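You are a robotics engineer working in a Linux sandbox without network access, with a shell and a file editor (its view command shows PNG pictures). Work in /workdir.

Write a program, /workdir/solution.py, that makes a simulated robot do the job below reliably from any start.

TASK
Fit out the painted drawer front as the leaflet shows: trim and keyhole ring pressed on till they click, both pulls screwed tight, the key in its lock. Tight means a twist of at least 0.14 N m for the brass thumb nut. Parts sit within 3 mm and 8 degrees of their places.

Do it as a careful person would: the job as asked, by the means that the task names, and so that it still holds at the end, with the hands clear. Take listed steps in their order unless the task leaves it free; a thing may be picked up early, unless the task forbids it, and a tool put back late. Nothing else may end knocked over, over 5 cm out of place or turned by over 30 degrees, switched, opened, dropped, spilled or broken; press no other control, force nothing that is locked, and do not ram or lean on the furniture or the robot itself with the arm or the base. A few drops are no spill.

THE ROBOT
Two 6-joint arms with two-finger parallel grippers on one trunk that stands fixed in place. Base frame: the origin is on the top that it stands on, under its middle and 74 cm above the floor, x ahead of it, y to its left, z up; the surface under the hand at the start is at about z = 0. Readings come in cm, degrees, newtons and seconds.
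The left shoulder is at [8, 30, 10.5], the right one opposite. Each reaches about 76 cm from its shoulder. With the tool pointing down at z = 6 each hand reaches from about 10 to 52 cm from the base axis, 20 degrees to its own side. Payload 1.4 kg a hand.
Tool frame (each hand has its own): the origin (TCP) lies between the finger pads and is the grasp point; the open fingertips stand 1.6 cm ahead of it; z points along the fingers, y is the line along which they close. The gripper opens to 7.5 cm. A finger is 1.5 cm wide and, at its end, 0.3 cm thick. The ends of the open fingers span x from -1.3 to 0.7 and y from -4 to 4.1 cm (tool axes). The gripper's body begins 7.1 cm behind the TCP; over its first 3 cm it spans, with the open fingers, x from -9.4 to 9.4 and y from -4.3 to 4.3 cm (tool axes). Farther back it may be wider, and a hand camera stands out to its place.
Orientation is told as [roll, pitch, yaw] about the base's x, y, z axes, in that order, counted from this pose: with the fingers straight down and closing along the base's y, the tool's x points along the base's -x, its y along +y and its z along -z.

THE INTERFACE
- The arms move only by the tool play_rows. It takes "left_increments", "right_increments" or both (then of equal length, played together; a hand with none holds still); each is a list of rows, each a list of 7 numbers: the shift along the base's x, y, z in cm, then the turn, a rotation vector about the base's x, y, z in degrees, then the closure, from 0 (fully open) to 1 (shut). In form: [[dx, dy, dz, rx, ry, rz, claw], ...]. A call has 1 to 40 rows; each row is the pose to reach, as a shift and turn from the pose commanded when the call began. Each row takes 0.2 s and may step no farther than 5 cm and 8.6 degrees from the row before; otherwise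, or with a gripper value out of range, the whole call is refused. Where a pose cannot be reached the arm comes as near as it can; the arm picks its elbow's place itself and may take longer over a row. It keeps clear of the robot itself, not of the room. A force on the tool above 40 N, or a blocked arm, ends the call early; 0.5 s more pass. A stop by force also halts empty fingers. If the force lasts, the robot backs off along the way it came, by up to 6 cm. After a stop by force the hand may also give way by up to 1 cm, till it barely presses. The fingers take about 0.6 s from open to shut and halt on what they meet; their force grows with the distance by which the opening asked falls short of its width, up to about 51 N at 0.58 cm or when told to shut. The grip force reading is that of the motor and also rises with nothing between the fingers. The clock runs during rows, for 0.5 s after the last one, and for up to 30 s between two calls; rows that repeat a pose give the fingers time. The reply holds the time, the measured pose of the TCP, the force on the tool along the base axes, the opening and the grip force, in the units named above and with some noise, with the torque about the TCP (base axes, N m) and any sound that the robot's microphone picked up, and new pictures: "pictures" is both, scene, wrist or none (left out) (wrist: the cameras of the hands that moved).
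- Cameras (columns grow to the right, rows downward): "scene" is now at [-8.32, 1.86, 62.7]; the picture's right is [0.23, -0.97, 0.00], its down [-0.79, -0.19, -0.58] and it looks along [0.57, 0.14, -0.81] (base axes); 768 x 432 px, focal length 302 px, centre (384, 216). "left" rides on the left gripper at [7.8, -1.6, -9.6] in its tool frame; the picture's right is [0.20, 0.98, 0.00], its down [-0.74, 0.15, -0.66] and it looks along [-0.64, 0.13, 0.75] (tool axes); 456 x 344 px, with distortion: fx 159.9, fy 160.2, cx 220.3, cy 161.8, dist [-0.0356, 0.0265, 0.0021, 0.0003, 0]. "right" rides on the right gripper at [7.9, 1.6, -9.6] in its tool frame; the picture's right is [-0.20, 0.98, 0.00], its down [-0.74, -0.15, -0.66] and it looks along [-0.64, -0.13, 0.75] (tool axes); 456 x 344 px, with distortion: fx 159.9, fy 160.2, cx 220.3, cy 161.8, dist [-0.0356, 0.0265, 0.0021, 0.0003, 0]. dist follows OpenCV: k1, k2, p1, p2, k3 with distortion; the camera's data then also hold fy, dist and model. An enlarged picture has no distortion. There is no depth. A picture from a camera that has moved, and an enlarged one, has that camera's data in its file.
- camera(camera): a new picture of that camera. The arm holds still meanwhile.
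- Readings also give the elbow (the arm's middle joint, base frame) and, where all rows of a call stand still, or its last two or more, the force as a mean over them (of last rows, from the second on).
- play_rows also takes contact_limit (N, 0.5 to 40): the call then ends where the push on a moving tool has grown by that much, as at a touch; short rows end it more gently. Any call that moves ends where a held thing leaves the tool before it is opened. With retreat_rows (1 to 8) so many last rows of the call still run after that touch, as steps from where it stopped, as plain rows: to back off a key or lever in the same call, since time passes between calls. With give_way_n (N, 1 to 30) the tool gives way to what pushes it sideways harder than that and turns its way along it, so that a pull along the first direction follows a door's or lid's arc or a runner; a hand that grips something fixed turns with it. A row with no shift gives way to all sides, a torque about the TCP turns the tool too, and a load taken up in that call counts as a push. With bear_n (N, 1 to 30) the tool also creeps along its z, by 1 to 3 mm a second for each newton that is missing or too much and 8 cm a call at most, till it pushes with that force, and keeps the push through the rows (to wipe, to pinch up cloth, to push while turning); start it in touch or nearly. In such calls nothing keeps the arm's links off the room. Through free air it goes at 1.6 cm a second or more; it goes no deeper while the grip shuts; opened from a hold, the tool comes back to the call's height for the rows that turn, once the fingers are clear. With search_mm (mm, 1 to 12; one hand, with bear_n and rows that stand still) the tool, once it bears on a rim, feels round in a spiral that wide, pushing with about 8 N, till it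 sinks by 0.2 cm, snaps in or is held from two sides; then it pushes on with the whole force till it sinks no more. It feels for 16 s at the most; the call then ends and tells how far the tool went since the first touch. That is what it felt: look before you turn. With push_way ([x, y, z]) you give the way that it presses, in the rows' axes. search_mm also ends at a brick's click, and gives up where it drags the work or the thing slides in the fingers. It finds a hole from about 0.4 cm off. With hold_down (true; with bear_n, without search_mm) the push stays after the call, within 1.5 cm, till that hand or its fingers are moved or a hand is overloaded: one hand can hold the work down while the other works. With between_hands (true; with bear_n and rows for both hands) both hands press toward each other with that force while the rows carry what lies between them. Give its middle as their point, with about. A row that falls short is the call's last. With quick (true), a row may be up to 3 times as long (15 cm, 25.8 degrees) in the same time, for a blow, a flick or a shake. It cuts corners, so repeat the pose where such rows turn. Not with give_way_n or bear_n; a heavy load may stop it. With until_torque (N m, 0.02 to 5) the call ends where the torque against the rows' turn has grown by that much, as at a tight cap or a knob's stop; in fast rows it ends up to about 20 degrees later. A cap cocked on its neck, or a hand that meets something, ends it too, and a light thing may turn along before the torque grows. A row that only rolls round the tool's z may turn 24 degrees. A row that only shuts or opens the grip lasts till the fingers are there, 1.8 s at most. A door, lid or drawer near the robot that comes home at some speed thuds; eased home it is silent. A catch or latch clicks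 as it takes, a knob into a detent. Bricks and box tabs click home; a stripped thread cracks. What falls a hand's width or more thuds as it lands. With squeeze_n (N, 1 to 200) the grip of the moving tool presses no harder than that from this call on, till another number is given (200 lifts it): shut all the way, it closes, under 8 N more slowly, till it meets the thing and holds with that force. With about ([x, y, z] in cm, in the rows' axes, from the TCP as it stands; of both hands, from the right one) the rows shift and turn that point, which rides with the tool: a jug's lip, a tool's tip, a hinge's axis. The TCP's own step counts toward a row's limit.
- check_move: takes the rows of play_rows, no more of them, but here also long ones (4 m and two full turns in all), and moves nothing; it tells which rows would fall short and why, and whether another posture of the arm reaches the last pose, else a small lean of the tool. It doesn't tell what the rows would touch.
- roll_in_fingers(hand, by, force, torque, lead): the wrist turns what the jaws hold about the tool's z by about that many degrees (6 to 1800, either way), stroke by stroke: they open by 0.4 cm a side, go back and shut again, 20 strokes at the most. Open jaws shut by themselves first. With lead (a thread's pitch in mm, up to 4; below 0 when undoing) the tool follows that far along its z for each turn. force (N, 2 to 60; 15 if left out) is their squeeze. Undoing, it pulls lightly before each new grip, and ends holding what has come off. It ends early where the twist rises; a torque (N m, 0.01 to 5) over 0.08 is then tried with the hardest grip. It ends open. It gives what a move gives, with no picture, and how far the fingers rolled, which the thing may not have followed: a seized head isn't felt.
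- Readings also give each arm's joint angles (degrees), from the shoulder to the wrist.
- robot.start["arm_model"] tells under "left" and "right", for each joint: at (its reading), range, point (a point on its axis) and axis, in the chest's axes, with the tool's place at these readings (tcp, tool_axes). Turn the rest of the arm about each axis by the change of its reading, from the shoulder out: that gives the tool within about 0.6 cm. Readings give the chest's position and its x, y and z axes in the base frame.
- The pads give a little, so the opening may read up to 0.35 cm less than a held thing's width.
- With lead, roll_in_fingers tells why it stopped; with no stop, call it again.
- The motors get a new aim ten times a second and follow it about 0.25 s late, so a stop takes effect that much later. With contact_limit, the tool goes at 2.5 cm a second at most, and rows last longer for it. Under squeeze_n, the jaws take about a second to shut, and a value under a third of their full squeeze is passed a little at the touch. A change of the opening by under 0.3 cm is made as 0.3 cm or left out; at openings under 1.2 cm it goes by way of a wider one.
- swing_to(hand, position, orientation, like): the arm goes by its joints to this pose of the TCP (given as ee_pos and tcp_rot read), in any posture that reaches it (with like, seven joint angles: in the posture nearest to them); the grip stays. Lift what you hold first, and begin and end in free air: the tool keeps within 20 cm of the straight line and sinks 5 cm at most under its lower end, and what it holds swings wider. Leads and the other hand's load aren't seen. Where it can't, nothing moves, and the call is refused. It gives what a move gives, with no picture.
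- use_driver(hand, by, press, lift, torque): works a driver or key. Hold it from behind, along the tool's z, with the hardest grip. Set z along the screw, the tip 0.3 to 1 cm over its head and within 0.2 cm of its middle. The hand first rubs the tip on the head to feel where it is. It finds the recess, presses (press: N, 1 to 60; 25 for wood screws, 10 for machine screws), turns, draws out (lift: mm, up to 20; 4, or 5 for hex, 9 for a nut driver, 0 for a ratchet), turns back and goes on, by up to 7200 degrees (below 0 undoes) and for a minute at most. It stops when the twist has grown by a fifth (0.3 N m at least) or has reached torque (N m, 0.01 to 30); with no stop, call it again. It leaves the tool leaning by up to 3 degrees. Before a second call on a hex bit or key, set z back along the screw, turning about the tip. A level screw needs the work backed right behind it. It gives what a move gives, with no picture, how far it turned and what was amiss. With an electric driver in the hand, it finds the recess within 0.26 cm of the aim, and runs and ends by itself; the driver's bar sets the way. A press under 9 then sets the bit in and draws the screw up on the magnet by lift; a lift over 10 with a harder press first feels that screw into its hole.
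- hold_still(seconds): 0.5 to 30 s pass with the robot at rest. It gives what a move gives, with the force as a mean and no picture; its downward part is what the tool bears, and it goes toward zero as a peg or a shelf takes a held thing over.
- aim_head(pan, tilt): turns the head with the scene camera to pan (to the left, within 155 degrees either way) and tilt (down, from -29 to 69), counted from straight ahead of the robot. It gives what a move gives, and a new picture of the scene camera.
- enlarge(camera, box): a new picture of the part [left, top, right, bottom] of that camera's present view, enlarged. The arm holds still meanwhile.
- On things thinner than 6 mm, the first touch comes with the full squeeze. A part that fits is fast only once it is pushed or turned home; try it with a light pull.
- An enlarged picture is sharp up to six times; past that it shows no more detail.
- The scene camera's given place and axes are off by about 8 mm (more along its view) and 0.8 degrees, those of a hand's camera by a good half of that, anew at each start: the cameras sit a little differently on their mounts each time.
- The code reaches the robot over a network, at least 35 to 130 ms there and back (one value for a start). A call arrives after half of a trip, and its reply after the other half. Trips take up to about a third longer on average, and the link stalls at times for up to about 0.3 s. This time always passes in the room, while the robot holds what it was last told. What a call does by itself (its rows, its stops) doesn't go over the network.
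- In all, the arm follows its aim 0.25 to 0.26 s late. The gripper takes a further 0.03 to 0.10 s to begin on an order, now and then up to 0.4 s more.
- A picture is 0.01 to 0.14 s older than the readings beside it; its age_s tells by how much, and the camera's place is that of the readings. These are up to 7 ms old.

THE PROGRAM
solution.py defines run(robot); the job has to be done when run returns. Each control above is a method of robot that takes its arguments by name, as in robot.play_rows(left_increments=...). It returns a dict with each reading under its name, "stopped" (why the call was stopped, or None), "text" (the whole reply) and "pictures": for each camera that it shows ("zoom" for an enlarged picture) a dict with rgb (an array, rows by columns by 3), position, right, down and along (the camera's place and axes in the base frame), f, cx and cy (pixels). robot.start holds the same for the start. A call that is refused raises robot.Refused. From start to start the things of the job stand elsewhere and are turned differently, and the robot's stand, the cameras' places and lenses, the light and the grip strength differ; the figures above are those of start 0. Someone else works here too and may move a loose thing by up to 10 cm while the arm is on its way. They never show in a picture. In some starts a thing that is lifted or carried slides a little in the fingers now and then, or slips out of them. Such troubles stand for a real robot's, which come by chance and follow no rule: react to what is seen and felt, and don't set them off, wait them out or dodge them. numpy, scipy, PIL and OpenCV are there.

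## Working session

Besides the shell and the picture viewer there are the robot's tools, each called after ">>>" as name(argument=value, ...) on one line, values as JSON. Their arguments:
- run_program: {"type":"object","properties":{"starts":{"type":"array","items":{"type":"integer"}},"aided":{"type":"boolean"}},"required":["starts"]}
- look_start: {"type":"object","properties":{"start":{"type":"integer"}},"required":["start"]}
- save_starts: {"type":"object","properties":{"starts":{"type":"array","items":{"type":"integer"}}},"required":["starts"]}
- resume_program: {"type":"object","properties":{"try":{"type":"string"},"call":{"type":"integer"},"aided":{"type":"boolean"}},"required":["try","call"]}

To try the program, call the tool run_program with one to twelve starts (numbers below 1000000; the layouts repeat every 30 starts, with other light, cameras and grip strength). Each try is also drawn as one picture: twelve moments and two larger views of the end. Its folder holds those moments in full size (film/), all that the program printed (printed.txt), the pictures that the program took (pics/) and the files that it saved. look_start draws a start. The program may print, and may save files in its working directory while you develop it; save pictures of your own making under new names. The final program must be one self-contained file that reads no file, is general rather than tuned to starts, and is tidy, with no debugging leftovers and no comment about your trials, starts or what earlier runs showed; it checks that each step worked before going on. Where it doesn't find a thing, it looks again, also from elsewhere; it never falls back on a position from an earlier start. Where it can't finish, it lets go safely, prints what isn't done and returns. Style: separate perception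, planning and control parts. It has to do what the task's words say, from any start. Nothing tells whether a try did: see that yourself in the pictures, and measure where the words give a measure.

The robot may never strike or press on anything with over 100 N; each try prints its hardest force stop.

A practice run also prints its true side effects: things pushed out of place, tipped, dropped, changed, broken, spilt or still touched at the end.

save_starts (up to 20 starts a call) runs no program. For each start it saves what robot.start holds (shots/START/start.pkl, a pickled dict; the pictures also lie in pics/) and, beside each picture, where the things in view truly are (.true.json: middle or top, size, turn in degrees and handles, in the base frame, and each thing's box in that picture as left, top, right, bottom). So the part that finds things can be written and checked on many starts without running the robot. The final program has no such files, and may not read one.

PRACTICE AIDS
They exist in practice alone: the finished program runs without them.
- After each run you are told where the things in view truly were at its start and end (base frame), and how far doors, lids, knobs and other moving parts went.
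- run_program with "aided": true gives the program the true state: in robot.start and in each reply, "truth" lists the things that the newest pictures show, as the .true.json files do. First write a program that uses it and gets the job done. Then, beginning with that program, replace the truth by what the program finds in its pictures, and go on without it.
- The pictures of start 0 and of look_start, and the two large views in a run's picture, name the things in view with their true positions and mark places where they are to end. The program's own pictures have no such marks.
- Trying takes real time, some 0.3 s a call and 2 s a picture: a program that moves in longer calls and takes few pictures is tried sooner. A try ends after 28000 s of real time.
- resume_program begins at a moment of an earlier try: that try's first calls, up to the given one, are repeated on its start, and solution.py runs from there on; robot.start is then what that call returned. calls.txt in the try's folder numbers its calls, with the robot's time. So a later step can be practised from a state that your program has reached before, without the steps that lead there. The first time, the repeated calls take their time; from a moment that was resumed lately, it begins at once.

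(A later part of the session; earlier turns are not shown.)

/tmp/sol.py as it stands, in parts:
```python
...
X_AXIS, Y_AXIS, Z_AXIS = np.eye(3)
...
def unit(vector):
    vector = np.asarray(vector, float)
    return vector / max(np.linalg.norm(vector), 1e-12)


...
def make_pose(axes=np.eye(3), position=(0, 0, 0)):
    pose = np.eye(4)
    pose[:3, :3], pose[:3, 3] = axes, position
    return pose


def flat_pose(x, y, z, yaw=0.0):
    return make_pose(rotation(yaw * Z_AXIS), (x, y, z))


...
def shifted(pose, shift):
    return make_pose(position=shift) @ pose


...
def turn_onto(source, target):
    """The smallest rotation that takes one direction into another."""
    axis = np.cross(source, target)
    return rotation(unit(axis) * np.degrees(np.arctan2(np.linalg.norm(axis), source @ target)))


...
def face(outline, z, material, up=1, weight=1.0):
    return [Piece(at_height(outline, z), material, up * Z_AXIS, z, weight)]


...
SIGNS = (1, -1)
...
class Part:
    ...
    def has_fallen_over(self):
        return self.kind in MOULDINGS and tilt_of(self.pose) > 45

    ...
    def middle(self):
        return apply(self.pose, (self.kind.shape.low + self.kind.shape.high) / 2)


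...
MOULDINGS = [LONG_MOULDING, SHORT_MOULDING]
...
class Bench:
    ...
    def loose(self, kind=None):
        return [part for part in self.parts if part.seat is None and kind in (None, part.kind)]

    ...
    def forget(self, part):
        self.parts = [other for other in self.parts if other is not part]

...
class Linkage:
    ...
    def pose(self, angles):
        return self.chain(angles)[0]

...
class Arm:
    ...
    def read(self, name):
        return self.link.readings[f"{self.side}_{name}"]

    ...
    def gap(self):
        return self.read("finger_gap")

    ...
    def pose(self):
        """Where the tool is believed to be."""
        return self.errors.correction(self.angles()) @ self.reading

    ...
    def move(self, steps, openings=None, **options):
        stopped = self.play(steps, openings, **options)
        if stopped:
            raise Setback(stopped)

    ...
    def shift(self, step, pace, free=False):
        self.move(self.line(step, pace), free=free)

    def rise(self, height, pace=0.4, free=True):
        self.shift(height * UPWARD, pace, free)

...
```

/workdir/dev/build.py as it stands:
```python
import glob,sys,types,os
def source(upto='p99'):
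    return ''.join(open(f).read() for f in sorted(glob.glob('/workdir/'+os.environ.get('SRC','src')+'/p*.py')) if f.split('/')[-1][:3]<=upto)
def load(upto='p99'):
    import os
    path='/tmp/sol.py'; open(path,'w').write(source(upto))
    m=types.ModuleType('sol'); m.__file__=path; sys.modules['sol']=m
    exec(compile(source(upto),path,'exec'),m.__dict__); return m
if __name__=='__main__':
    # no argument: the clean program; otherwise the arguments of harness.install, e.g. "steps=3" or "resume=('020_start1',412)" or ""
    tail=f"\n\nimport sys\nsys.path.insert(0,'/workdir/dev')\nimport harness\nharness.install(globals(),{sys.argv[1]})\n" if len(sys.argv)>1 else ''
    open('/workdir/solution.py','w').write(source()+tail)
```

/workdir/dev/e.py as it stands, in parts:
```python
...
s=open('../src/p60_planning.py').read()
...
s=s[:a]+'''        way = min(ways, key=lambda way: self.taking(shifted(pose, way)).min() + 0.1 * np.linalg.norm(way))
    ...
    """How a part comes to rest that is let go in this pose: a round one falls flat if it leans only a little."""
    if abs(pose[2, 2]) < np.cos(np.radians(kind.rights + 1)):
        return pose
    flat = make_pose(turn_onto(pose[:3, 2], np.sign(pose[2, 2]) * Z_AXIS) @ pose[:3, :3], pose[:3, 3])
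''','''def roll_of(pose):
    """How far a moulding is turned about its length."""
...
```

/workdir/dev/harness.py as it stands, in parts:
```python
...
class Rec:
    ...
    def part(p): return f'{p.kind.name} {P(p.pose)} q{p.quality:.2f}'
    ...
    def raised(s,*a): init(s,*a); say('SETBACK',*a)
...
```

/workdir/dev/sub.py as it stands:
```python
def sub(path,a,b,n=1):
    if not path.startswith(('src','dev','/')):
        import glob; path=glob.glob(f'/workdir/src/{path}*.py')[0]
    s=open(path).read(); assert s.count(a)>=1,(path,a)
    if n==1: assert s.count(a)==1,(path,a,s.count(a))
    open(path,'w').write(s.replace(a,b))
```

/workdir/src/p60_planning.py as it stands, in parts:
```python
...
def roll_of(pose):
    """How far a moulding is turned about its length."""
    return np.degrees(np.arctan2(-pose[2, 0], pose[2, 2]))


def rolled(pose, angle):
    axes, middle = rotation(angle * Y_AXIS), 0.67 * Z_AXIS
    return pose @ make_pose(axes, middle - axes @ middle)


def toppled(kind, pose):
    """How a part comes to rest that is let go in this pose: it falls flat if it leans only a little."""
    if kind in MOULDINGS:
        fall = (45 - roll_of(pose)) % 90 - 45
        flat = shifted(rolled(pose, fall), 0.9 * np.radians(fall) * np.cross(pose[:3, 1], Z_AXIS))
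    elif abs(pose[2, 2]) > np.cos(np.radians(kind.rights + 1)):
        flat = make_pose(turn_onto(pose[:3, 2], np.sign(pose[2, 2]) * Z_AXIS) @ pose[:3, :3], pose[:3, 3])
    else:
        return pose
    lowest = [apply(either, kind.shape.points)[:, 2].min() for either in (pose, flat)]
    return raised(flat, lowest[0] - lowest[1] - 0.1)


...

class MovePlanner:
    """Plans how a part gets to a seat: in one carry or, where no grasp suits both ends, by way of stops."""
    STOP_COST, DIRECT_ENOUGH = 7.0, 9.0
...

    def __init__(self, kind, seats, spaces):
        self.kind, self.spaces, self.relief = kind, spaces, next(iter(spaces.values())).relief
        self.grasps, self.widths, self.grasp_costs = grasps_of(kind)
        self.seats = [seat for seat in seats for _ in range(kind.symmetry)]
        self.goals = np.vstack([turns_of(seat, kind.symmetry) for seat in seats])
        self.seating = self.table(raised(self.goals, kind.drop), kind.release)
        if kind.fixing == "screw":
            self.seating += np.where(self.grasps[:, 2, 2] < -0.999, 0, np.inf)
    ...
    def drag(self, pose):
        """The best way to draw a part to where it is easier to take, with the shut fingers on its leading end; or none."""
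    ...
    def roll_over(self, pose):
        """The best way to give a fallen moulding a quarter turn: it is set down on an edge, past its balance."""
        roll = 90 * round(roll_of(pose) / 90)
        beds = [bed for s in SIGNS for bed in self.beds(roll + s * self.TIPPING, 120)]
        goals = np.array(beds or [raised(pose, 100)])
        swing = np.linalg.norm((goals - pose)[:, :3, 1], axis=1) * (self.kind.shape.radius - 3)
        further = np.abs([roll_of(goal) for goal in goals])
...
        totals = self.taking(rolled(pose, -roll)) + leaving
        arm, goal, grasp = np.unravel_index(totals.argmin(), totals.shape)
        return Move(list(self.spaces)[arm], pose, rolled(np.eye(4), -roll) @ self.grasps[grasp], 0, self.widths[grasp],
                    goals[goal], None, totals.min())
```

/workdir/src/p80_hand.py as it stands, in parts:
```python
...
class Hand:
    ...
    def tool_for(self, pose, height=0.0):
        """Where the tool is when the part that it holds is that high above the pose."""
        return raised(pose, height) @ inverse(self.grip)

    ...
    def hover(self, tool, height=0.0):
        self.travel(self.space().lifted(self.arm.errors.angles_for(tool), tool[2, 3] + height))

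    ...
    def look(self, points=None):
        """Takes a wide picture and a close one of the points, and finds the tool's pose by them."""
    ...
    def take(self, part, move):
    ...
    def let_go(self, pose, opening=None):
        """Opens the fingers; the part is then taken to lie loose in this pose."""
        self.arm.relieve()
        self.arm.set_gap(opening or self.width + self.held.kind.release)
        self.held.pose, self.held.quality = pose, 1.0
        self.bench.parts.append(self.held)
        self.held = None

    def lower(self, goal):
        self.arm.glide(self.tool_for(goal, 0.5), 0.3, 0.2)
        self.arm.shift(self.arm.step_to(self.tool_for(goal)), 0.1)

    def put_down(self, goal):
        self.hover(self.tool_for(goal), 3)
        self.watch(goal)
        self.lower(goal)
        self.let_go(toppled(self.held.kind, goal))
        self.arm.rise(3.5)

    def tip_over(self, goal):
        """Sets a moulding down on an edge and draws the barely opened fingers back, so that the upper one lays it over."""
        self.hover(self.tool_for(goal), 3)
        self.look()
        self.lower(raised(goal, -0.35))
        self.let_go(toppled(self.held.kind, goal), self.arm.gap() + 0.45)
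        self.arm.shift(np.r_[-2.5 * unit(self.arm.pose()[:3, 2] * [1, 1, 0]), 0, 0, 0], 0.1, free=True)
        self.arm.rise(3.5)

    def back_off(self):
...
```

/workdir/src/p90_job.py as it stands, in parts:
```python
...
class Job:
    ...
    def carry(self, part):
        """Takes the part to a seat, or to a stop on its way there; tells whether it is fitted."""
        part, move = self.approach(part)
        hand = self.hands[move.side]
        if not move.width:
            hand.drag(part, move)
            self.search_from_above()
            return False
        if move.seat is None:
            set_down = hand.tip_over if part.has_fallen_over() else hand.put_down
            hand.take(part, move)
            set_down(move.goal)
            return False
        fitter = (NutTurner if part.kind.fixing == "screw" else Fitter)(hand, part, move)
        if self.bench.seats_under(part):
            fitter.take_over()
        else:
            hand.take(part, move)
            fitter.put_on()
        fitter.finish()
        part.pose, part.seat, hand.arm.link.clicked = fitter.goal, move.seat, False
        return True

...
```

```bash
cd /workdir/dev && python3 - <<'E'
from sub import sub
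sub('p80','''    def tip_over(self, goal):
        """Sets a moulding down on an edge and draws the barely opened fingers back, so that the upper one lays it over."""
        self.hover(self.tool_for(goal), 3)
        self.look()
        self.lower(raised(goal, -0.35))
        self.let_go(toppled(self.held.kind, goal), self.arm.gap() + 0.45)
        self.arm.shift(np.r_[-2.5 * unit(self.arm.pose()[:3, 2] * [1, 1, 0]), 0, 0, 0], 0.1, free=True)
        self.arm.rise(3.5)
''','''    def tip_over(self, part, move):
        """Lets a moulding go aslant and draws the fingers back from it; it is then to be looked for anew."""
        self.take(part, move)
        self.hover(self.tool_for(move.goal), 3)
        self.look()
        self.lower(raised(move.goal, -0.35))
        self.let_go(move.goal, self.arm.gap() + (0.45 if move.goal[2, 2] > 0 else 1.6))
        self.bench.forget(part)
        self.arm.shift(np.r_[-2.5 * unit(self.arm.pose()[:3, 2] * [1, 1, 0]), 0, 0, 0], 0.1, free=True)
        self.arm.rise(3.5)
''')
sub('p90','''        if not move.width:
            hand.drag(part, move)
''','''        if not move.width or part.has_fallen_over():
            (hand.tip_over if move.width else hand.drag)(part, move)
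''')
sub('p90','''            set_down = hand.tip_over if part.has_fallen_over() else hand.put_down
            hand.take(part, move)
            set_down(move.goal)
''','''            hand.take(part, move)
            hand.put_down(move.goal)
''')
sub('p60','''    if kind in MOULDINGS:
        fall = (45 - roll_of(pose)) % 90 - 45
        flat = shifted(rolled(pose, fall), 0.9 * np.radians(fall) * np.cross(pose[:3, 1], Z_AXIS))
    elif abs(pose[2, 2]) > np.cos(np.radians(kind.rights + 1)):
        flat = make_pose(turn_onto(pose[:3, 2], np.sign(pose[2, 2]) * Z_AXIS) @ pose[:3, :3], pose[:3, 3])
    else:
        return pose
''','''    if abs(pose[2, 2]) < np.cos(np.radians(kind.rights + 1)):
        return pose
    flat = make_pose(turn_onto(pose[:3, 2], np.sign(pose[2, 2]) * Z_AXIS) @ pose[:3, :3], pose[:3, 3])
''')
sub('p60','''    TIPPING = 60    # let go at this tilt about its length, a moulding falls onto its next face
''','''    TIPPING, SPILLING, SPILL_HEIGHT = 60, 48, 2.6
''')
sub('p60','''        """The best way to give a fallen moulding a quarter turn: it is set down on an edge, past its balance."""
        roll = 90 * round(roll_of(pose) / 90)
        beds = [bed for s in SIGNS for bed in self.beds(roll + s * self.TIPPING, 120)]
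''','''        """The best way to turn a fallen moulding onto another face.

        One on its side is set down on an edge, past its balance. One on its beads would only fall back from there;
        it is let roll off the fingers just above the ground.
        """
        roll = 90 * round(roll_of(pose) / 90)
        if abs(roll) == 180:
            beds = [shifted(bed, self.SPILL_HEIGHT * Z_AXIS - 3 * bed[:3, 2] * [1, 1, 0]) for bed in self.beds(roll + self.SPILLING, 240)]
            beds += [bed @ flat_pose(0, 0, 0, 180) for bed in beds]
        else:
            beds = [bed for s in SIGNS for bed in self.beds(roll + s * self.TIPPING, 120)]
''')
E
grep -n "def beds" -A36 ../src/p60*.py | tail -26
```

```text
335-            covered = spots[:, None] + strip @ rotation(-yaw * Z_AXIS)
336-            level = (self.relief.height(covered, 0.6) == spots[:, 2:]) & (self.relief.height(covered) == spots[:, 2:])
337-            free = level & (clutter.height(covered, 1.05) == TABLE_LEVEL) & within(covered, rectangle(17, 45, (5, 0)))
338-            beds += [(spot, yaw) for spot in spots[free.all(axis=1)]]
339-        return [self.lying(*bed, roll) for bed in beds[::len(beds) // count + 1]]
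340-
341-    def roll_over(self, pose):
342-        """The best way to turn a fallen moulding onto another face.
343-
344-        One on its side is set down on an edge, past its balance. One on its beads would only fall back from there;
345-        it is let roll off the fingers just above the ground.
346-        """
347-        roll = 90 * round(roll_of(pose) / 90)
348-        if abs(roll) == 180:
349-            beds = [shifted(bed, self.SPILL_HEIGHT * Z_AXIS - 3 * bed[:3, 2] * [1, 1, 0]) for bed in self.beds(roll + self.SPILLING, 240)]
350-            beds += [bed @ flat_pose(0, 0, 0, 180) for bed in beds]
351-        else:
352-            beds = [bed for s in SIGNS for bed in self.beds(roll + s * self.TIPPING, 120)]
353-        goals = np.array(beds or [raised(pose, 100)])
354-        swing = np.linalg.norm((goals - pose)[:, :3, 1], axis=1) * (self.kind.shape.radius - 3)
355-        further = np.abs([roll_of(goal) for goal in goals])
356-        leaving = self.table(rolled(goals, -roll), 0.4) + (0.5 * swing + further)[:, None]
357-        totals = self.taking(rolled(pose, -roll)) + leaving
358-        arm, goal, grasp = np.unravel_index(totals.argmin(), totals.shape)
359-        return Move(list(self.spaces)[arm], pose, rolled(np.eye(4), -roll) @ self.grasps[grasp], 0, self.widths[grasp],
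360-                    goals[goal], None, totals.min())
```

```bash
cd /workdir/dev && cat > flip.py <<'E'
"""Practice only: turns a moulding upside down and lets the program right it, again and again."""
import os,re,textwrap,numpy as np
def patch(G,say):
    start=int(os.getcwd().split('start')[-1].split('_')[0]); P=G['MovePlanner']; P.SPILL_HEIGHT=(2.0,2.6,3.4)[start%3]
    src=open('/workdir/src/p60_planning.py').read(); src=textwrap.dedent(src[src.index('    def roll_over'):]).replace('+ further','+ 180 - further')
    L={}; exec(src,G,L); normal=P.roll_over; st={'down':True}
    def roll_over(s,pose):
        t=G['tilt_of'](pose)
        return (L['roll_over'] if st['down'] and t<135 else normal)(s,pose)
    P.roll_over=roll_over; G['Part'].has_fallen_over=lambda s: s.kind in G['MOULDINGS']
    tip=G['Hand'].tip_over
    def tip2(s,part,move):
        t=G['tilt_of'](part.pose); st['down']=t<45 or st['down'] and t<135
        say('TIP from %.0f to %.0f h%.1f'%(t,G['tilt_of'](move.goal),P.SPILL_HEIGHT),move.goal[:3,3]); tip(s,part,move)
        if t<135 and not st['down']: st['down']=True
    G['Hand'].tip_over=tip2
    find=G['Job'].find
    def find2(s,kind,searches):
        p=find(s,kind,searches); return max(s.bench.loose(kind),key=lambda q:G['tilt_of'](q.pose)//30*100-np.linalg.norm(q.middle()-s.trouble)*0+q.middle()[1]*.1-q.middle()[0])
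    G['Job'].find=find2
    G['Job'].take_stock=G['Job'].search_from_above
E
cd .. && python3 dev/build.py "only={78:'L',79:'L',90:'L',91:'LS'[1:],92:'S',93:'S'},wall=1100,extra='flip'"
```

```text
(no output)
```

>>> run_program(starts=[78,79,90,91,92,93], aided=true)

```text
start 78: the program ran to its end; ended at 721 s after 580 calls; force stops 0; side effects: none; picture: runs/035_start78/film.png
truly, at the start (base frame, cm): brass back plate middle [17.0, 46.5, 2.9], turned -90.0 degrees; brass bail pull middle [23.1, 45.5, 2.2], turned -90.0 degrees; brass back plate middle [17.0, -22.5, 2.9], turned -90.0 degrees; brass bail pull middle [23.1, -21.5, 2.2], turned -90.0 degrees; drawer key middle [44.5, -26.5, 4.3], turned -90.0 degrees; long moulding middle [38.8, 12.0, 2.1], turned -90.0 degrees; short moulding middle [35.0, 41.0, 2.1], turned -90.0 degrees; left carved leaf middle [32.3, 50.5, 2.0], turned -90.0 degrees; corner rosette middle [40.6, 37.1, 2.1], turned -1.0 degrees; corner rosette middle [44.3, 43.5, 2.1], turned -90.0 degrees; brass thumb nut middle [45.5, 38.8, 2.6], turned -142.0 degrees; brass thumb nut middle [23.3, 57.0, 0.9], turned 28.0 degrees; long moulding middle [43.6, 12.0, 2.1], turned -90.0 degrees; short moulding middle [35.0, -17.0, 2.1], turned -90.0 degrees; right carved leaf middle [32.3, -26.5, 2.0], turned -90.0 degrees; corner rosette middle [43.5, -13.0, 2.1], turned -90.0 degrees
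truly, at the end (base frame, cm): brass back plate middle [17.0, 46.5, 2.9], turned -90.0 degrees; brass bail pull middle [23.1, 45.5, 2.2], turned -90.0 degrees; brass back plate middle [17.0, -22.5, 2.9], turned -90.0 degrees; brass bail pull middle [23.1, -21.5, 2.2], turned -90.0 degrees; drawer key middle [44.5, -26.5, 4.3], turned -90.0 degrees; long moulding middle [28.2, 10.3, 4.2], turned -91.0 degrees; short moulding middle [35.0, 41.0, 2.1], turned -90.0 degrees; left carved leaf middle [32.3, 50.5, 2.0], turned -90.0 degrees; corner rosette middle [40.6, 37.1, 2.1], turned -1.0 degrees; corner rosette middle [44.3, 43.5, 2.1], turned -90.0 degrees; brass thumb nut middle [45.5, 38.8, 2.6], turned -143.0 degrees; long moulding middle [43.6, 12.0, 2.1], turned -90.0 degrees; short moulding middle [35.0, -17.0, 2.1], turned -90.0 degrees; right carved leaf middle [32.3, -26.5, 2.0], turned -90.0 degrees; corner rosette middle [43.5, -13.0, 2.1], turned -90.0 degrees; corner rosette middle [44.3, -19.5, 2.1], turned -90.0 degrees
left: L
setbacks 3 t 719 calls 580 cpu 149 rss 251

start 79: the program ran to its end; ended at 508 s after 438 calls; force stops 0; side effects: trim front is still touched; picture: runs/035_start79/film.png
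truly, at the start (base frame, cm): brass back plate middle [22.0, 51.5, 2.9], turned -90.0 degrees; brass bail pull middle [28.1, 50.5, 2.2], turned -90.0 degrees; brass back plate middle [22.0, -17.5, 2.9], turned -90.0 degrees; brass bail pull middle [28.1, -16.5, 2.2], turned -90.0 degrees; drawer key middle [49.5, -21.5, 4.3], turned -90.0 degrees; long moulding middle [43.8, 17.0, 2.1], turned -90.0 degrees; short moulding middle [40.0, 46.0, 2.1], turned -90.0 degrees; left carved leaf middle [36.6, 54.9, 2.0], turned -126.0 degrees; corner rosette middle [48.5, 42.0, 2.1], turned -90.0 degrees; corner rosette middle [49.3, 48.5, 2.1], turned -90.0 degrees; brass thumb nut middle [44.5, 50.5, 2.6], turned 90.0 degrees; brass thumb nut middle [44.5, 56.0, 2.6], turned 90.0 degrees; long moulding middle [48.6, 17.0, 2.1], turned -90.0 degrees; short moulding middle [40.0, -12.0, 2.1], turned -90.0 degrees; right carved leaf middle [37.3, -21.5, 2.0], turned -90.0 degrees; corner rosette middle [49.3, -7.2, 2.1], turned -28.0 degrees
truly, at the end (base frame, cm): brass back plate middle [22.0, 51.5, 2.9], turned -90.0 degrees; brass bail pull middle [28.1, 50.5, 2.2], turned -90.0 degrees; brass back plate middle [22.0, -17.5, 2.9], turned -90.0 degrees; brass bail pull middle [28.1, -16.5, 2.2], turned -90.0 degrees; drawer key middle [49.5, -21.5, 4.3], turned -90.0 degrees; long moulding middle [28.9, 18.6, 4.8], turned -92.0 degrees; short moulding middle [40.0, 46.0, 2.1], turned -90.0 degrees; left carved leaf middle [36.6, 54.9, 2.0], turned -127.0 degrees; corner rosette middle [48.5, 42.0, 2.1], turned -90.0 degrees; corner rosette middle [49.3, 48.5, 2.1], turned -90.0 degrees; brass thumb nut middle [44.5, 50.5, 2.6], turned 90.0 degrees; brass thumb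 nut middle [44.5, 56.0, 2.6], turned 90.0 degrees; long moulding middle [48.6, 17.0, 2.1], turned -90.0 degrees; short moulding middle [40.0, -12.0, 2.1], turned -90.0 degrees; right carved leaf middle [37.3, -21.5, 2.0], turned -90.0 degrees; corner rosette middle [49.3, -7.2, 2.1], turned -28.0 degrees
left: L
setbacks 3 t 507 calls 438 cpu 109 rss 230

start 90: the program ran to its end; ended at 670 s after 563 calls; force stops 0; side effects: none; picture: runs/035_start90/film.png
truly, at the start (base frame, cm): brass back plate middle [22.0, 36.5, 2.9], turned -90.0 degrees; brass bail pull middle [28.1, 35.5, 2.2], turned -90.0 degrees; brass back plate middle [22.0, -32.5, 2.9], turned -90.0 degrees; brass bail pull middle [28.1, -31.5, 2.2], turned -90.0 degrees; drawer key middle [49.5, -36.5, 4.3], turned -90.0 degrees; long moulding middle [43.8, 2.0, 2.1], turned -90.0 degrees; short moulding middle [40.0, 31.0, 2.1], turned -90.0 degrees; left carved leaf middle [35.6, 39.8, 2.0], turned 154.0 degrees; corner rosette middle [42.9, 25.6, 2.1], turned 111.0 degrees; corner rosette middle [49.3, 33.5, 2.1], turned -90.0 degrees; brass thumb nut middle [44.5, 35.5, 2.6], turned 90.0 degrees; brass thumb nut middle [27.9, 46.6, 1.1], turned 173.0 degrees; long moulding middle [48.6, 2.0, 2.1], turned -90.0 degrees; short moulding middle [14.6, -20.5, 0.7], turned -170.0 degrees; right carved leaf middle [38.1, -38.1, 2.0], turned -33.0 degrees; corner rosette middle [44.0, -24.0, 2.1], turned 53.0 degrees
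truly, at the end (base frame, cm): brass back plate middle [22.0, 36.5, 2.9], turned -90.0 degrees; brass bail pull middle [28.1, 35.5, 2.2], turned -90.0 degrees; brass back plate middle [22.0, -32.5, 2.9], turned -90.0 degrees; brass bail pull middle [28.1, -31.5, 2.2], turned -90.0 degrees; drawer key middle [49.5, -36.5, 4.3], turned -90.0 degrees; long moulding middle [23.6, 3.8, 4.1], turned -90.0 degrees; short moulding middle [40.0, 31.0, 2.1], turned -90.0 degrees; left carved leaf middle [35.6, 39.8, 2.0], turned 154.0 degrees; corner rosette middle [42.9, 25.6, 2.1], turned 111.0 degrees; corner rosette middle [49.3, 33.5, 2.1], turned -90.0 degrees; brass thumb nut middle [44.5, 35.5, 2.6], turned 90.0 degrees; brass thumb nut middle [27.9, 46.6, 1.1], turned 173.0 degrees; long moulding middle [48.6, 2.0, 2.1], turned -90.0 degrees; short moulding middle [14.6, -20.5, 0.7], turned -170.0 degrees; right carved leaf middle [38.1, -38.1, 2.0], turned -33.0 degrees; corner rosette middle [44.0, -24.0, 2.1], turned 54.0 degrees
left: L
setbacks 2 t 669 calls 563 cpu 130 rss 229

start 91: the program ran to its end; ended at 649 s after 500 calls; force stops 0; side effects: none; picture: runs/035_start91/film.png
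truly, at the start (base frame, cm): brass back plate middle [22.0, 51.5, 2.9], turned -90.0 degrees; brass bail pull middle [28.1, 50.5, 2.2], turned -90.0 degrees; brass back plate middle [22.0, -17.5, 2.9], turned -90.0 degrees; brass bail pull middle [28.1, -16.5, 2.2], turned -90.0 degrees; drawer key middle [49.5, -21.5, 4.3], turned -90.0 degrees; long moulding middle [43.8, 17.0, 2.1], turned -90.0 degrees; short moulding middle [40.0, 46.0, 2.1], turned -90.0 degrees; left carved leaf middle [37.3, 55.5, 2.0], turned -90.0 degrees; corner rosette middle [48.5, 42.0, 2.1], turned -90.0 degrees; corner rosette middle [49.3, 48.5, 2.1], turned -90.0 degrees; brass thumb nut middle [52.8, 43.6, 1.2], turned -164.0 degrees; brass thumb nut middle [49.7, 62.6, 1.0], turned 36.0 degrees; long moulding middle [48.6, 17.0, 2.1], turned -90.0 degrees; short moulding middle [40.0, -12.0, 2.1], turned -90.0 degrees; right carved leaf middle [37.3, -21.5, 2.0], turned -90.0 degrees; corner rosette middle [50.3, -11.1, 2.1], turned -79.0 degrees
truly, at the end (base frame, cm): brass back plate middle [21.1, 51.5, 2.9], turned -90.0 degrees; brass bail pull middle [26.7, 50.6, 2.1], turned -97.0 degrees; brass back plate middle [22.0, -17.5, 2.9], turned -90.0 degrees; brass bail pull middle [28.1, -16.5, 2.2], turned -90.0 degrees; drawer key middle [49.5, -21.5, 4.3], turned -90.0 degrees; long moulding middle [43.8, 17.0, 2.1], turned -90.0 degrees; short moulding middle [27.2, 49.0, 3.0], turned -8.0 degrees; left carved leaf middle [37.3, 55.5, 2.0], turned -90.0 degrees; corner rosette middle [48.5, 42.0, 2.1], turned -90.0 degrees; corner rosette middle [49.3, 48.5, 2.1], turned -90.0 degrees; brass thumb nut middle [52.8, 43.6, 1.2], turned -164.0 degrees; brass thumb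 nut middle [49.7, 62.6, 1.0], turned 36.0 degrees; long moulding middle [48.6, 17.0, 2.1], turned -90.0 degrees; short moulding middle [26.3, 8.1, 4.1], turned 1.0 degrees; right carved leaf middle [37.3, -21.5, 2.0], turned -90.0 degrees; corner rosette middle [50.3, -11.1, 2.1], turned -78.0 degrees
left: S
setbacks 1 t 649 calls 500 cpu 115 rss 233

start 92: the program ran to its end; ended at 647 s after 485 calls; force stops 0; side effects: none; picture: runs/035_start92/film.png
truly, at the start (base frame, cm): brass back plate middle [17.0, 41.5, 2.9], turned -90.0 degrees; brass bail pull middle [23.1, 40.5, 2.2], turned -90.0 degrees; brass back plate middle [17.0, -27.5, 2.9], turned -90.0 degrees; brass bail pull middle [23.1, -26.5, 2.2], turned -90.0 degrees; drawer key middle [44.5, -31.5, 4.3], turned -90.0 degrees; long moulding middle [38.8, 7.0, 2.1], turned -90.0 degrees; short moulding middle [35.0, 36.0, 2.1], turned -90.0 degrees; left carved leaf middle [32.3, 45.5, 2.0], turned -90.0 degrees; corner rosette middle [43.5, 32.0, 2.1], turned -90.0 degrees; corner rosette middle [44.3, 38.5, 2.1], turned -90.0 degrees; brass thumb nut middle [38.8, 51.6, 1.1], turned 3.0 degrees; brass thumb nut middle [37.8, 32.5, 2.6], turned -104.0 degrees; long moulding middle [43.6, 7.0, 2.1], turned -90.0 degrees; short moulding middle [35.0, -22.0, 2.1], turned -90.0 degrees; right carved leaf middle [32.2, -33.2, 2.0], turned -52.0 degrees; corner rosette middle [46.0, -19.4, 2.1], turned -6.0 degrees
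truly, at the end (base frame, cm): brass back plate middle [17.0, 41.5, 2.9], turned -90.0 degrees; brass bail pull middle [23.1, 40.5, 2.2], turned -90.0 degrees; brass back plate middle [17.0, -27.5, 2.9], turned -90.0 degrees; brass bail pull middle [23.1, -26.5, 2.2], turned -90.0 degrees; drawer key middle [44.5, -31.5, 4.3], turned -90.0 degrees; long moulding middle [38.8, 7.0, 2.1], turned -90.0 degrees; short moulding middle [21.5, 5.0, 4.1], turned 179.0 degrees; left carved leaf middle [32.3, 45.5, 2.0], turned -90.0 degrees; corner rosette middle [43.5, 32.0, 2.1], turned -90.0 degrees; corner rosette middle [44.3, 38.5, 2.1], turned -90.0 degrees; brass thumb nut middle [38.8, 51.6, 1.1], turned 3.0 degrees; brass thumb nut middle [37.8, 32.5, 2.6], turned -104.0 degrees; long moulding middle [43.6, 7.0, 2.1], turned -90.0 degrees; short moulding middle [35.0, -22.0, 2.1], turned -90.0 degrees; right carved leaf middle [32.2, -33.2, 2.0], turned -52.0 degrees; corner rosette middle [46.0, -19.4, 2.1], turned -6.0 degrees
left: S
setbacks 1 t 646 calls 485 cpu 111 rss 228

start 93: the program ran to its end; ended at 657 s after 592 calls; force stops 0; side effects: none; picture: runs/035_start93/film.png
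truly, at the start (base frame, cm): brass back plate middle [22.0, 46.5, 2.9], turned -90.0 degrees; brass bail pull middle [28.1, 45.5, 2.2], turned -90.0 degrees; brass back plate middle [22.0, -22.5, 2.9], turned -90.0 degrees; brass bail pull middle [28.1, -21.5, 2.2], turned -90.0 degrees; drawer key middle [49.5, -26.5, 4.3], turned -90.0 degrees; long moulding middle [43.8, 12.0, 2.1], turned -90.0 degrees; short moulding middle [40.0, 41.0, 2.1], turned -90.0 degrees; left carved leaf middle [37.3, 50.5, 2.0], turned -90.0 degrees; corner rosette middle [47.6, 36.5, 2.1], turned -162.0 degrees; corner rosette middle [41.5, 36.3, 2.1], turned 171.0 degrees; brass thumb nut middle [38.0, 44.6, 2.6], turned -82.0 degrees; brass thumb nut middle [44.3, 55.2, 1.2], turned -101.0 degrees; long moulding middle [48.6, 12.0, 2.1], turned -90.0 degrees; short moulding middle [40.0, -17.0, 2.1], turned -90.0 degrees; right carved leaf middle [38.1, -24.6, 2.0], turned 75.0 degrees; corner rosette middle [50.6, -13.6, 2.1], turned -74.0 degrees
truly, at the end (base frame, cm): brass back plate middle [22.0, 46.5, 2.9], turned -90.0 degrees; brass bail pull middle [28.1, 45.5, 2.2], turned -90.0 degrees; brass back plate middle [22.0, -22.5, 2.9], turned -90.0 degrees; brass bail pull middle [28.1, -21.5, 2.2], turned -90.0 degrees; drawer key middle [49.5, -26.5, 4.3], turned -90.0 degrees; long moulding middle [43.8, 12.0, 2.1], turned -90.0 degrees; short moulding middle [17.0, 4.1, 0.7], turned 180.0 degrees; left carved leaf middle [37.3, 50.5, 2.0], turned -90.0 degrees; corner rosette middle [47.6, 36.5, 2.1], turned -162.0 degrees; corner rosette middle [41.5, 36.3, 2.1], turned 171.0 degrees; brass thumb nut middle [38.0, 44.6, 2.6], turned -82.0 degrees; brass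 thumb nut middle [44.3, 55.2, 1.2], turned -101.0 degrees; long moulding middle [48.6, 12.0, 2.1], turned -90.0 degrees; short moulding middle [40.0, -17.0, 2.1], turned -90.0 degrees; right carved leaf middle [38.1, -24.6, 2.0], turned 75.0 degrees; corner rosette middle [50.6, -13.6, 2.1], turned -74.0 degrees
left: S
setbacks 4 t 656 calls 592 cpu 149 rss 266
```

```bash
cd /workdir; for s in 78 79 90 91 92 93; do echo == $s; grep -E "TIP|SETBACK|DRAGGED|Error" runs/035_start$s/trace.txt | awk '{$2="";$3="";print}' | cut -c1-80; done
```

```text
== 78
24   TIP from 1 to 60 h2.0 [-3.41 -0. 0.78]
61   TIP from 0 to 60 h2.0 [-3.41 -0. 0.78]
99   TIP from 1 to 60 h2.0 [-3.41 -0. 0.78]
136   TIP from 0 to 60 h2.0 [-3.41 -0. 0.78]
178   TIP from 2 to 60 h2.0 [-3.41 -1. 0.78]
212   TIP from 1 to 60 h2.0 [-3.41 -1. 0.78]
246   TIP from 2 to 60 h2.0 [-3.41 -1. 0.78]
280   TIP from 1 to 60 h2.0 [-3.41 -1. 0.78]
314   TIP from 2 to 60 h2.0 [-3.41 -1. 0.78]
348   TIP from 1 to 60 h2.0 [-3.41 -1. 0.78]
382   TIP from 1 to 60 h2.0 [-3.41 -1. 0.78]
416   TIP from 88 to 150 h2.0 [-3.66 -1. 1.38]
450   TIP from 165 to 132 h2.0 [ 1.27 -1. 3.37]
486   TIP from 87 to 30 h2.0 [-4.34 0. 0.49]
493   SETBACK the fingers have missed the long moulding
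521   TIP from 90 to 30 h2.0 [-4.34 -1. 0.49]
528   SETBACK the fingers have missed the long moulding
556   TIP from 91 to 30 h2.0 [-4.34 -1. 0.49]
561   SETBACK the fingers have missed the long moulding
== 79
19   TIP from 3 to 60 h2.6 [-3.41 -0. 0.78]
50   TIP from 1 to 60 h2.6 [-3.41 -0. 0.78]
81   TIP from 2 to 60 h2.6 [-3.41 -0. 0.78]
91   SETBACK stopped in row 11 (left hand): the held thing left the tool; the co
114   TIP from 1 to 60 h2.6 [-3.41 -0. 0.78]
145   TIP from 2 to 60 h2.6 [-3.41 -0. 0.78]
156   SETBACK stopped in row 11 (left hand): the held thing left the tool; the c
179   TIP from 1 to 60 h2.6 [-3.41 -0. 0.78]
211   TIP from 1 to 60 h2.6 [-3.41 -0. 0.78]
242   TIP from 2 to 60 h2.6 [-3.41 -0. 0.78]
274   TIP from 1 to 60 h2.6 [-3.41 -0. 0.78]
306   TIP from 2 to 60 h2.6 [-3.41 -0. 0.78]
338   TIP from 2 to 60 h2.6 [-3.41 -0. 0.78]
346   SETBACK stopped in row 3 (left hand): the held thing left the tool; the co
369   TIP from 2 to 60 h2.6 [-3.41 -0. 0.78]
413   TIP from 2 to 60 h2.6 [-3.41 -0. 0.78]
== 90
21   TIP from 1 to 60 h2.0 [-3.41 -0. 0.78]
28   SETBACK stopped in row 3 (left hand): the held thing left the tool; the com
53   TIP from 4 to 60 h2.0 [-3.41 1. 0.78]
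88   TIP from 0 to 60 h2.0 [-3.41 1. 0.78]
121   TIP from 1 to 60 h2.0 [-3.41 1. 0.78]
154   TIP from 1 to 60 h2.0 [-3.41 1. 0.78]
189   TIP from 2 to 60 h2.0 [-3.41 -1. 0.78]
222   TIP from 1 to 60 h2.0 [-3.41 1. 0.78]
258   TIP from 1 to 60 h2.0 [-3.41 1. 0.78]
291   TIP from 1 to 60 h2.0 [-3.41 1. 0.78]
325   TIP from 1 to 60 h2.0 [-3.41 1. 0.78]
359   TIP from 1 to 60 h2.0 [-3.41 1. 0.78]
393   TIP from 1 to 60 h2.0 [-3.41 1. 0.78]
427   TIP from 1 to 60 h2.0 [-3.41 1. 0.78]
461   TIP from 1 to 60 h2.0 [-3.41 1. 0.78]
471   SETBACK stopped in row 11 (right hand): the held thing left the tool; the 
497   TIP from 178 to 132 h2.0 [-6.73 1. 3.37]
538   TIP from 177 to 132 h2.0 [-6.73 1. 3.37]
== 91
14   TIP from 1 to 60 h2.6 [-1.41 32. -1.22]
45   TIP from 1 to 60 h2.6 [-6.41 -8. 0.78]
72   TIP from 1 to 60 h2.6 [ -3.41 -12. 0.78]
102   SETBACK the short moulding isn't where it was seen
120   TIP from 0 to 60 h2.6 [-3.41 -9. 0.78]
147   TIP from 0 to 60 h2.6 [-3.41 -9. 0.78]
175   TIP from 0 to 60 h2.6 [-3.41 -9. 0.78]
202   TIP from 0 to 60 h2.6 [-3.41 -9. 0.78]
229   TIP from 0 to 60 h2.6 [-3.41 -9. 0.78]
256   TIP from 0 to 60 h2.6 [-3.41 -9. 0.78]
283   TIP from 0 to 60 h2.6 [-3.41 -9. 0.78]
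311   TIP from 0 to 60 h2.6 [-3.41 -9. 0.78]
339   TIP from 0 to 60 h2.6 [-3.41 -9. 0.78]
367   TIP from 0 to 60 h2.6 [-3.41 -9. 0.78]
395   TIP from 0 to 60 h2.6 [-3.41 -9. 0.78]
423   TIP from 0 to 60 h2.6 [-3.41 -9. 0.78]
449   TIP from 0 to 60 h2.6 [-3.41 -9. 0.78]
477   TIP from 0 to 60 h2.6 [-3.41 -9. 0.78]
== 92
15   TIP from 1 to 60 h3.4 [ -0.41 -10. 0.78]
46   TIP from 0 to 60 h3.4 [-3.41 -2. 0.78]
72   TIP from 2 to 60 h3.4 [-3.41 -1. 0.78]
97   TIP from 1 to 60 h3.4 [-3.41 3. 0.78]
128   TIP from 1 to 60 h3.4 [ -3.41 -12. 0.78]
156   TIP from 1 to 60 h3.4 [ -3.41 -11. 0.78]
184   TIP from 1 to 60 h3.4 [ -3.41 -12. 0.78]
213   TIP from 0 to 60 h3.4 [ -1.41 -10. 0.78]
219   SETBACK stopped in row 3 (left hand): the held thing left the tool; the co
238   TIP from 1 to 60 h3.4 [-3.41 -2. 0.78]
265   TIP from 3 to 60 h3.4 [-3.41 -3. 0.78]
294   TIP from 1 to 60 h3.4 [ -2.41 -10. 0.78]
322   TIP from 2 to 60 h3.4 [-3.41 -1. 0.78]
348   TIP from 2 to 60 h3.4 [-3.41 -2. 0.78]
375   TIP from 2 to 60 h3.4 [-3.41 -0. 0.78]
401   TIP from 3 to 60 h3.4 [-3.41 -0. 0.78]
434   TIP from 0 to 60 h3.4 [ -0.41 -10. 0.78]
463   TIP from 0 to 60 h3.4 [-3.41 -2. 0.78]
== 93
20   TIP from 1 to 60 h2.0 [-6.41 -0. 0.78]
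51   TIP from 1 to 60 h2.0 [-6.41 -4. 0.78]
84   TIP from 1 to 60 h2.0 [-6.41 -7. 0.78]
119   TIP from 1 to 60 h2.0 [-6.41 -1. 0.78]
152   TIP from 1 to 60 h2.0 [-6.41 -7. 0.78]
184   TIP from 2 to 60 h2.0 [-6.41 -0. 0.78]
216   TIP from 1 to 60 h2.0 [-6.41 -2. 0.78]
249   TIP from 1 to 60 h2.0 [-6.41 -7. 0.78]
259   SETBACK stopped in row 7 (left hand): the held thing left the tool; the co
272   TIP from 1 to 60 h2.0 [-6.41 -7. 0.78]
307   TIP from 1 to 60 h2.0 [-6.41 -0. 0.78]
314   SETBACK stopped in row 3 (right hand): the held thing left the tool; the c
328   TIP from 1 to 60 h2.0 [-6.41 -0. 0.78]
360   TIP from 1 to 60 h2.0 [-6.41 -0. 0.78]
391   TIP from 90 to 150 h2.0 [-6.66 -6. 1.38]
428   TIP from 161 to 132 h2.0 [ -1. -16.73 3.37]
434   SETBACK the fingers have missed the short moulding
470   SETBACK the short moulding isn't where it was seen
487   TIP from 156 to 132 h2.0 [-9.73 -8. 3.37]
530   DRAGGED [-14.44 -4.22 1.03] y75 l0
556   DRAGGED [-15.01 -4.12 0.91] y75 l1
581   DRAGGED [-15.35 -4.07 0.79] y75 l1
```

```bash
cd /workdir; ls; wc -l src/*.py; cat dev/drop_plan.txt
```

```text
dev
pics
runs
shots
solution.py
src
src_020
src_021
src_023
src_025
src_026
src_027
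src_028
src_029
start0
    15 src/p00_head.py
   100 src/p10_geometry.py
    98 src/p20_shapes.py
   164 src/p25_kit.py
   116 src/p27_parts.py
   130 src/p28_bench.py
   318 src/p30_vision.py
   322 src/p35_finding.py
    90 src/p50_kinematics.py
    79 src/p55_errors.py
   360 src/p60_planning.py
   105 src/p65_link.py
   225 src/p70_arm.py
   455 src/p80_hand.py
   203 src/p90_job.py
  2780 total
{67:'Ls Ss', 68:'L- Ls Ss', 69:'Ss Ss Rt', 70:'gt Pt Bt Kt', 71:'ga Pa Ba Na Ka', 72:'gl Bt Nt Kl', 73:'ga Ba Na Kt', 74:'gt ga Kl Kt', 75:'Pl Bl Na Na Ka', 76:'La Sa St Kl', 77:'Lt Ls lt rt Ka'}
```

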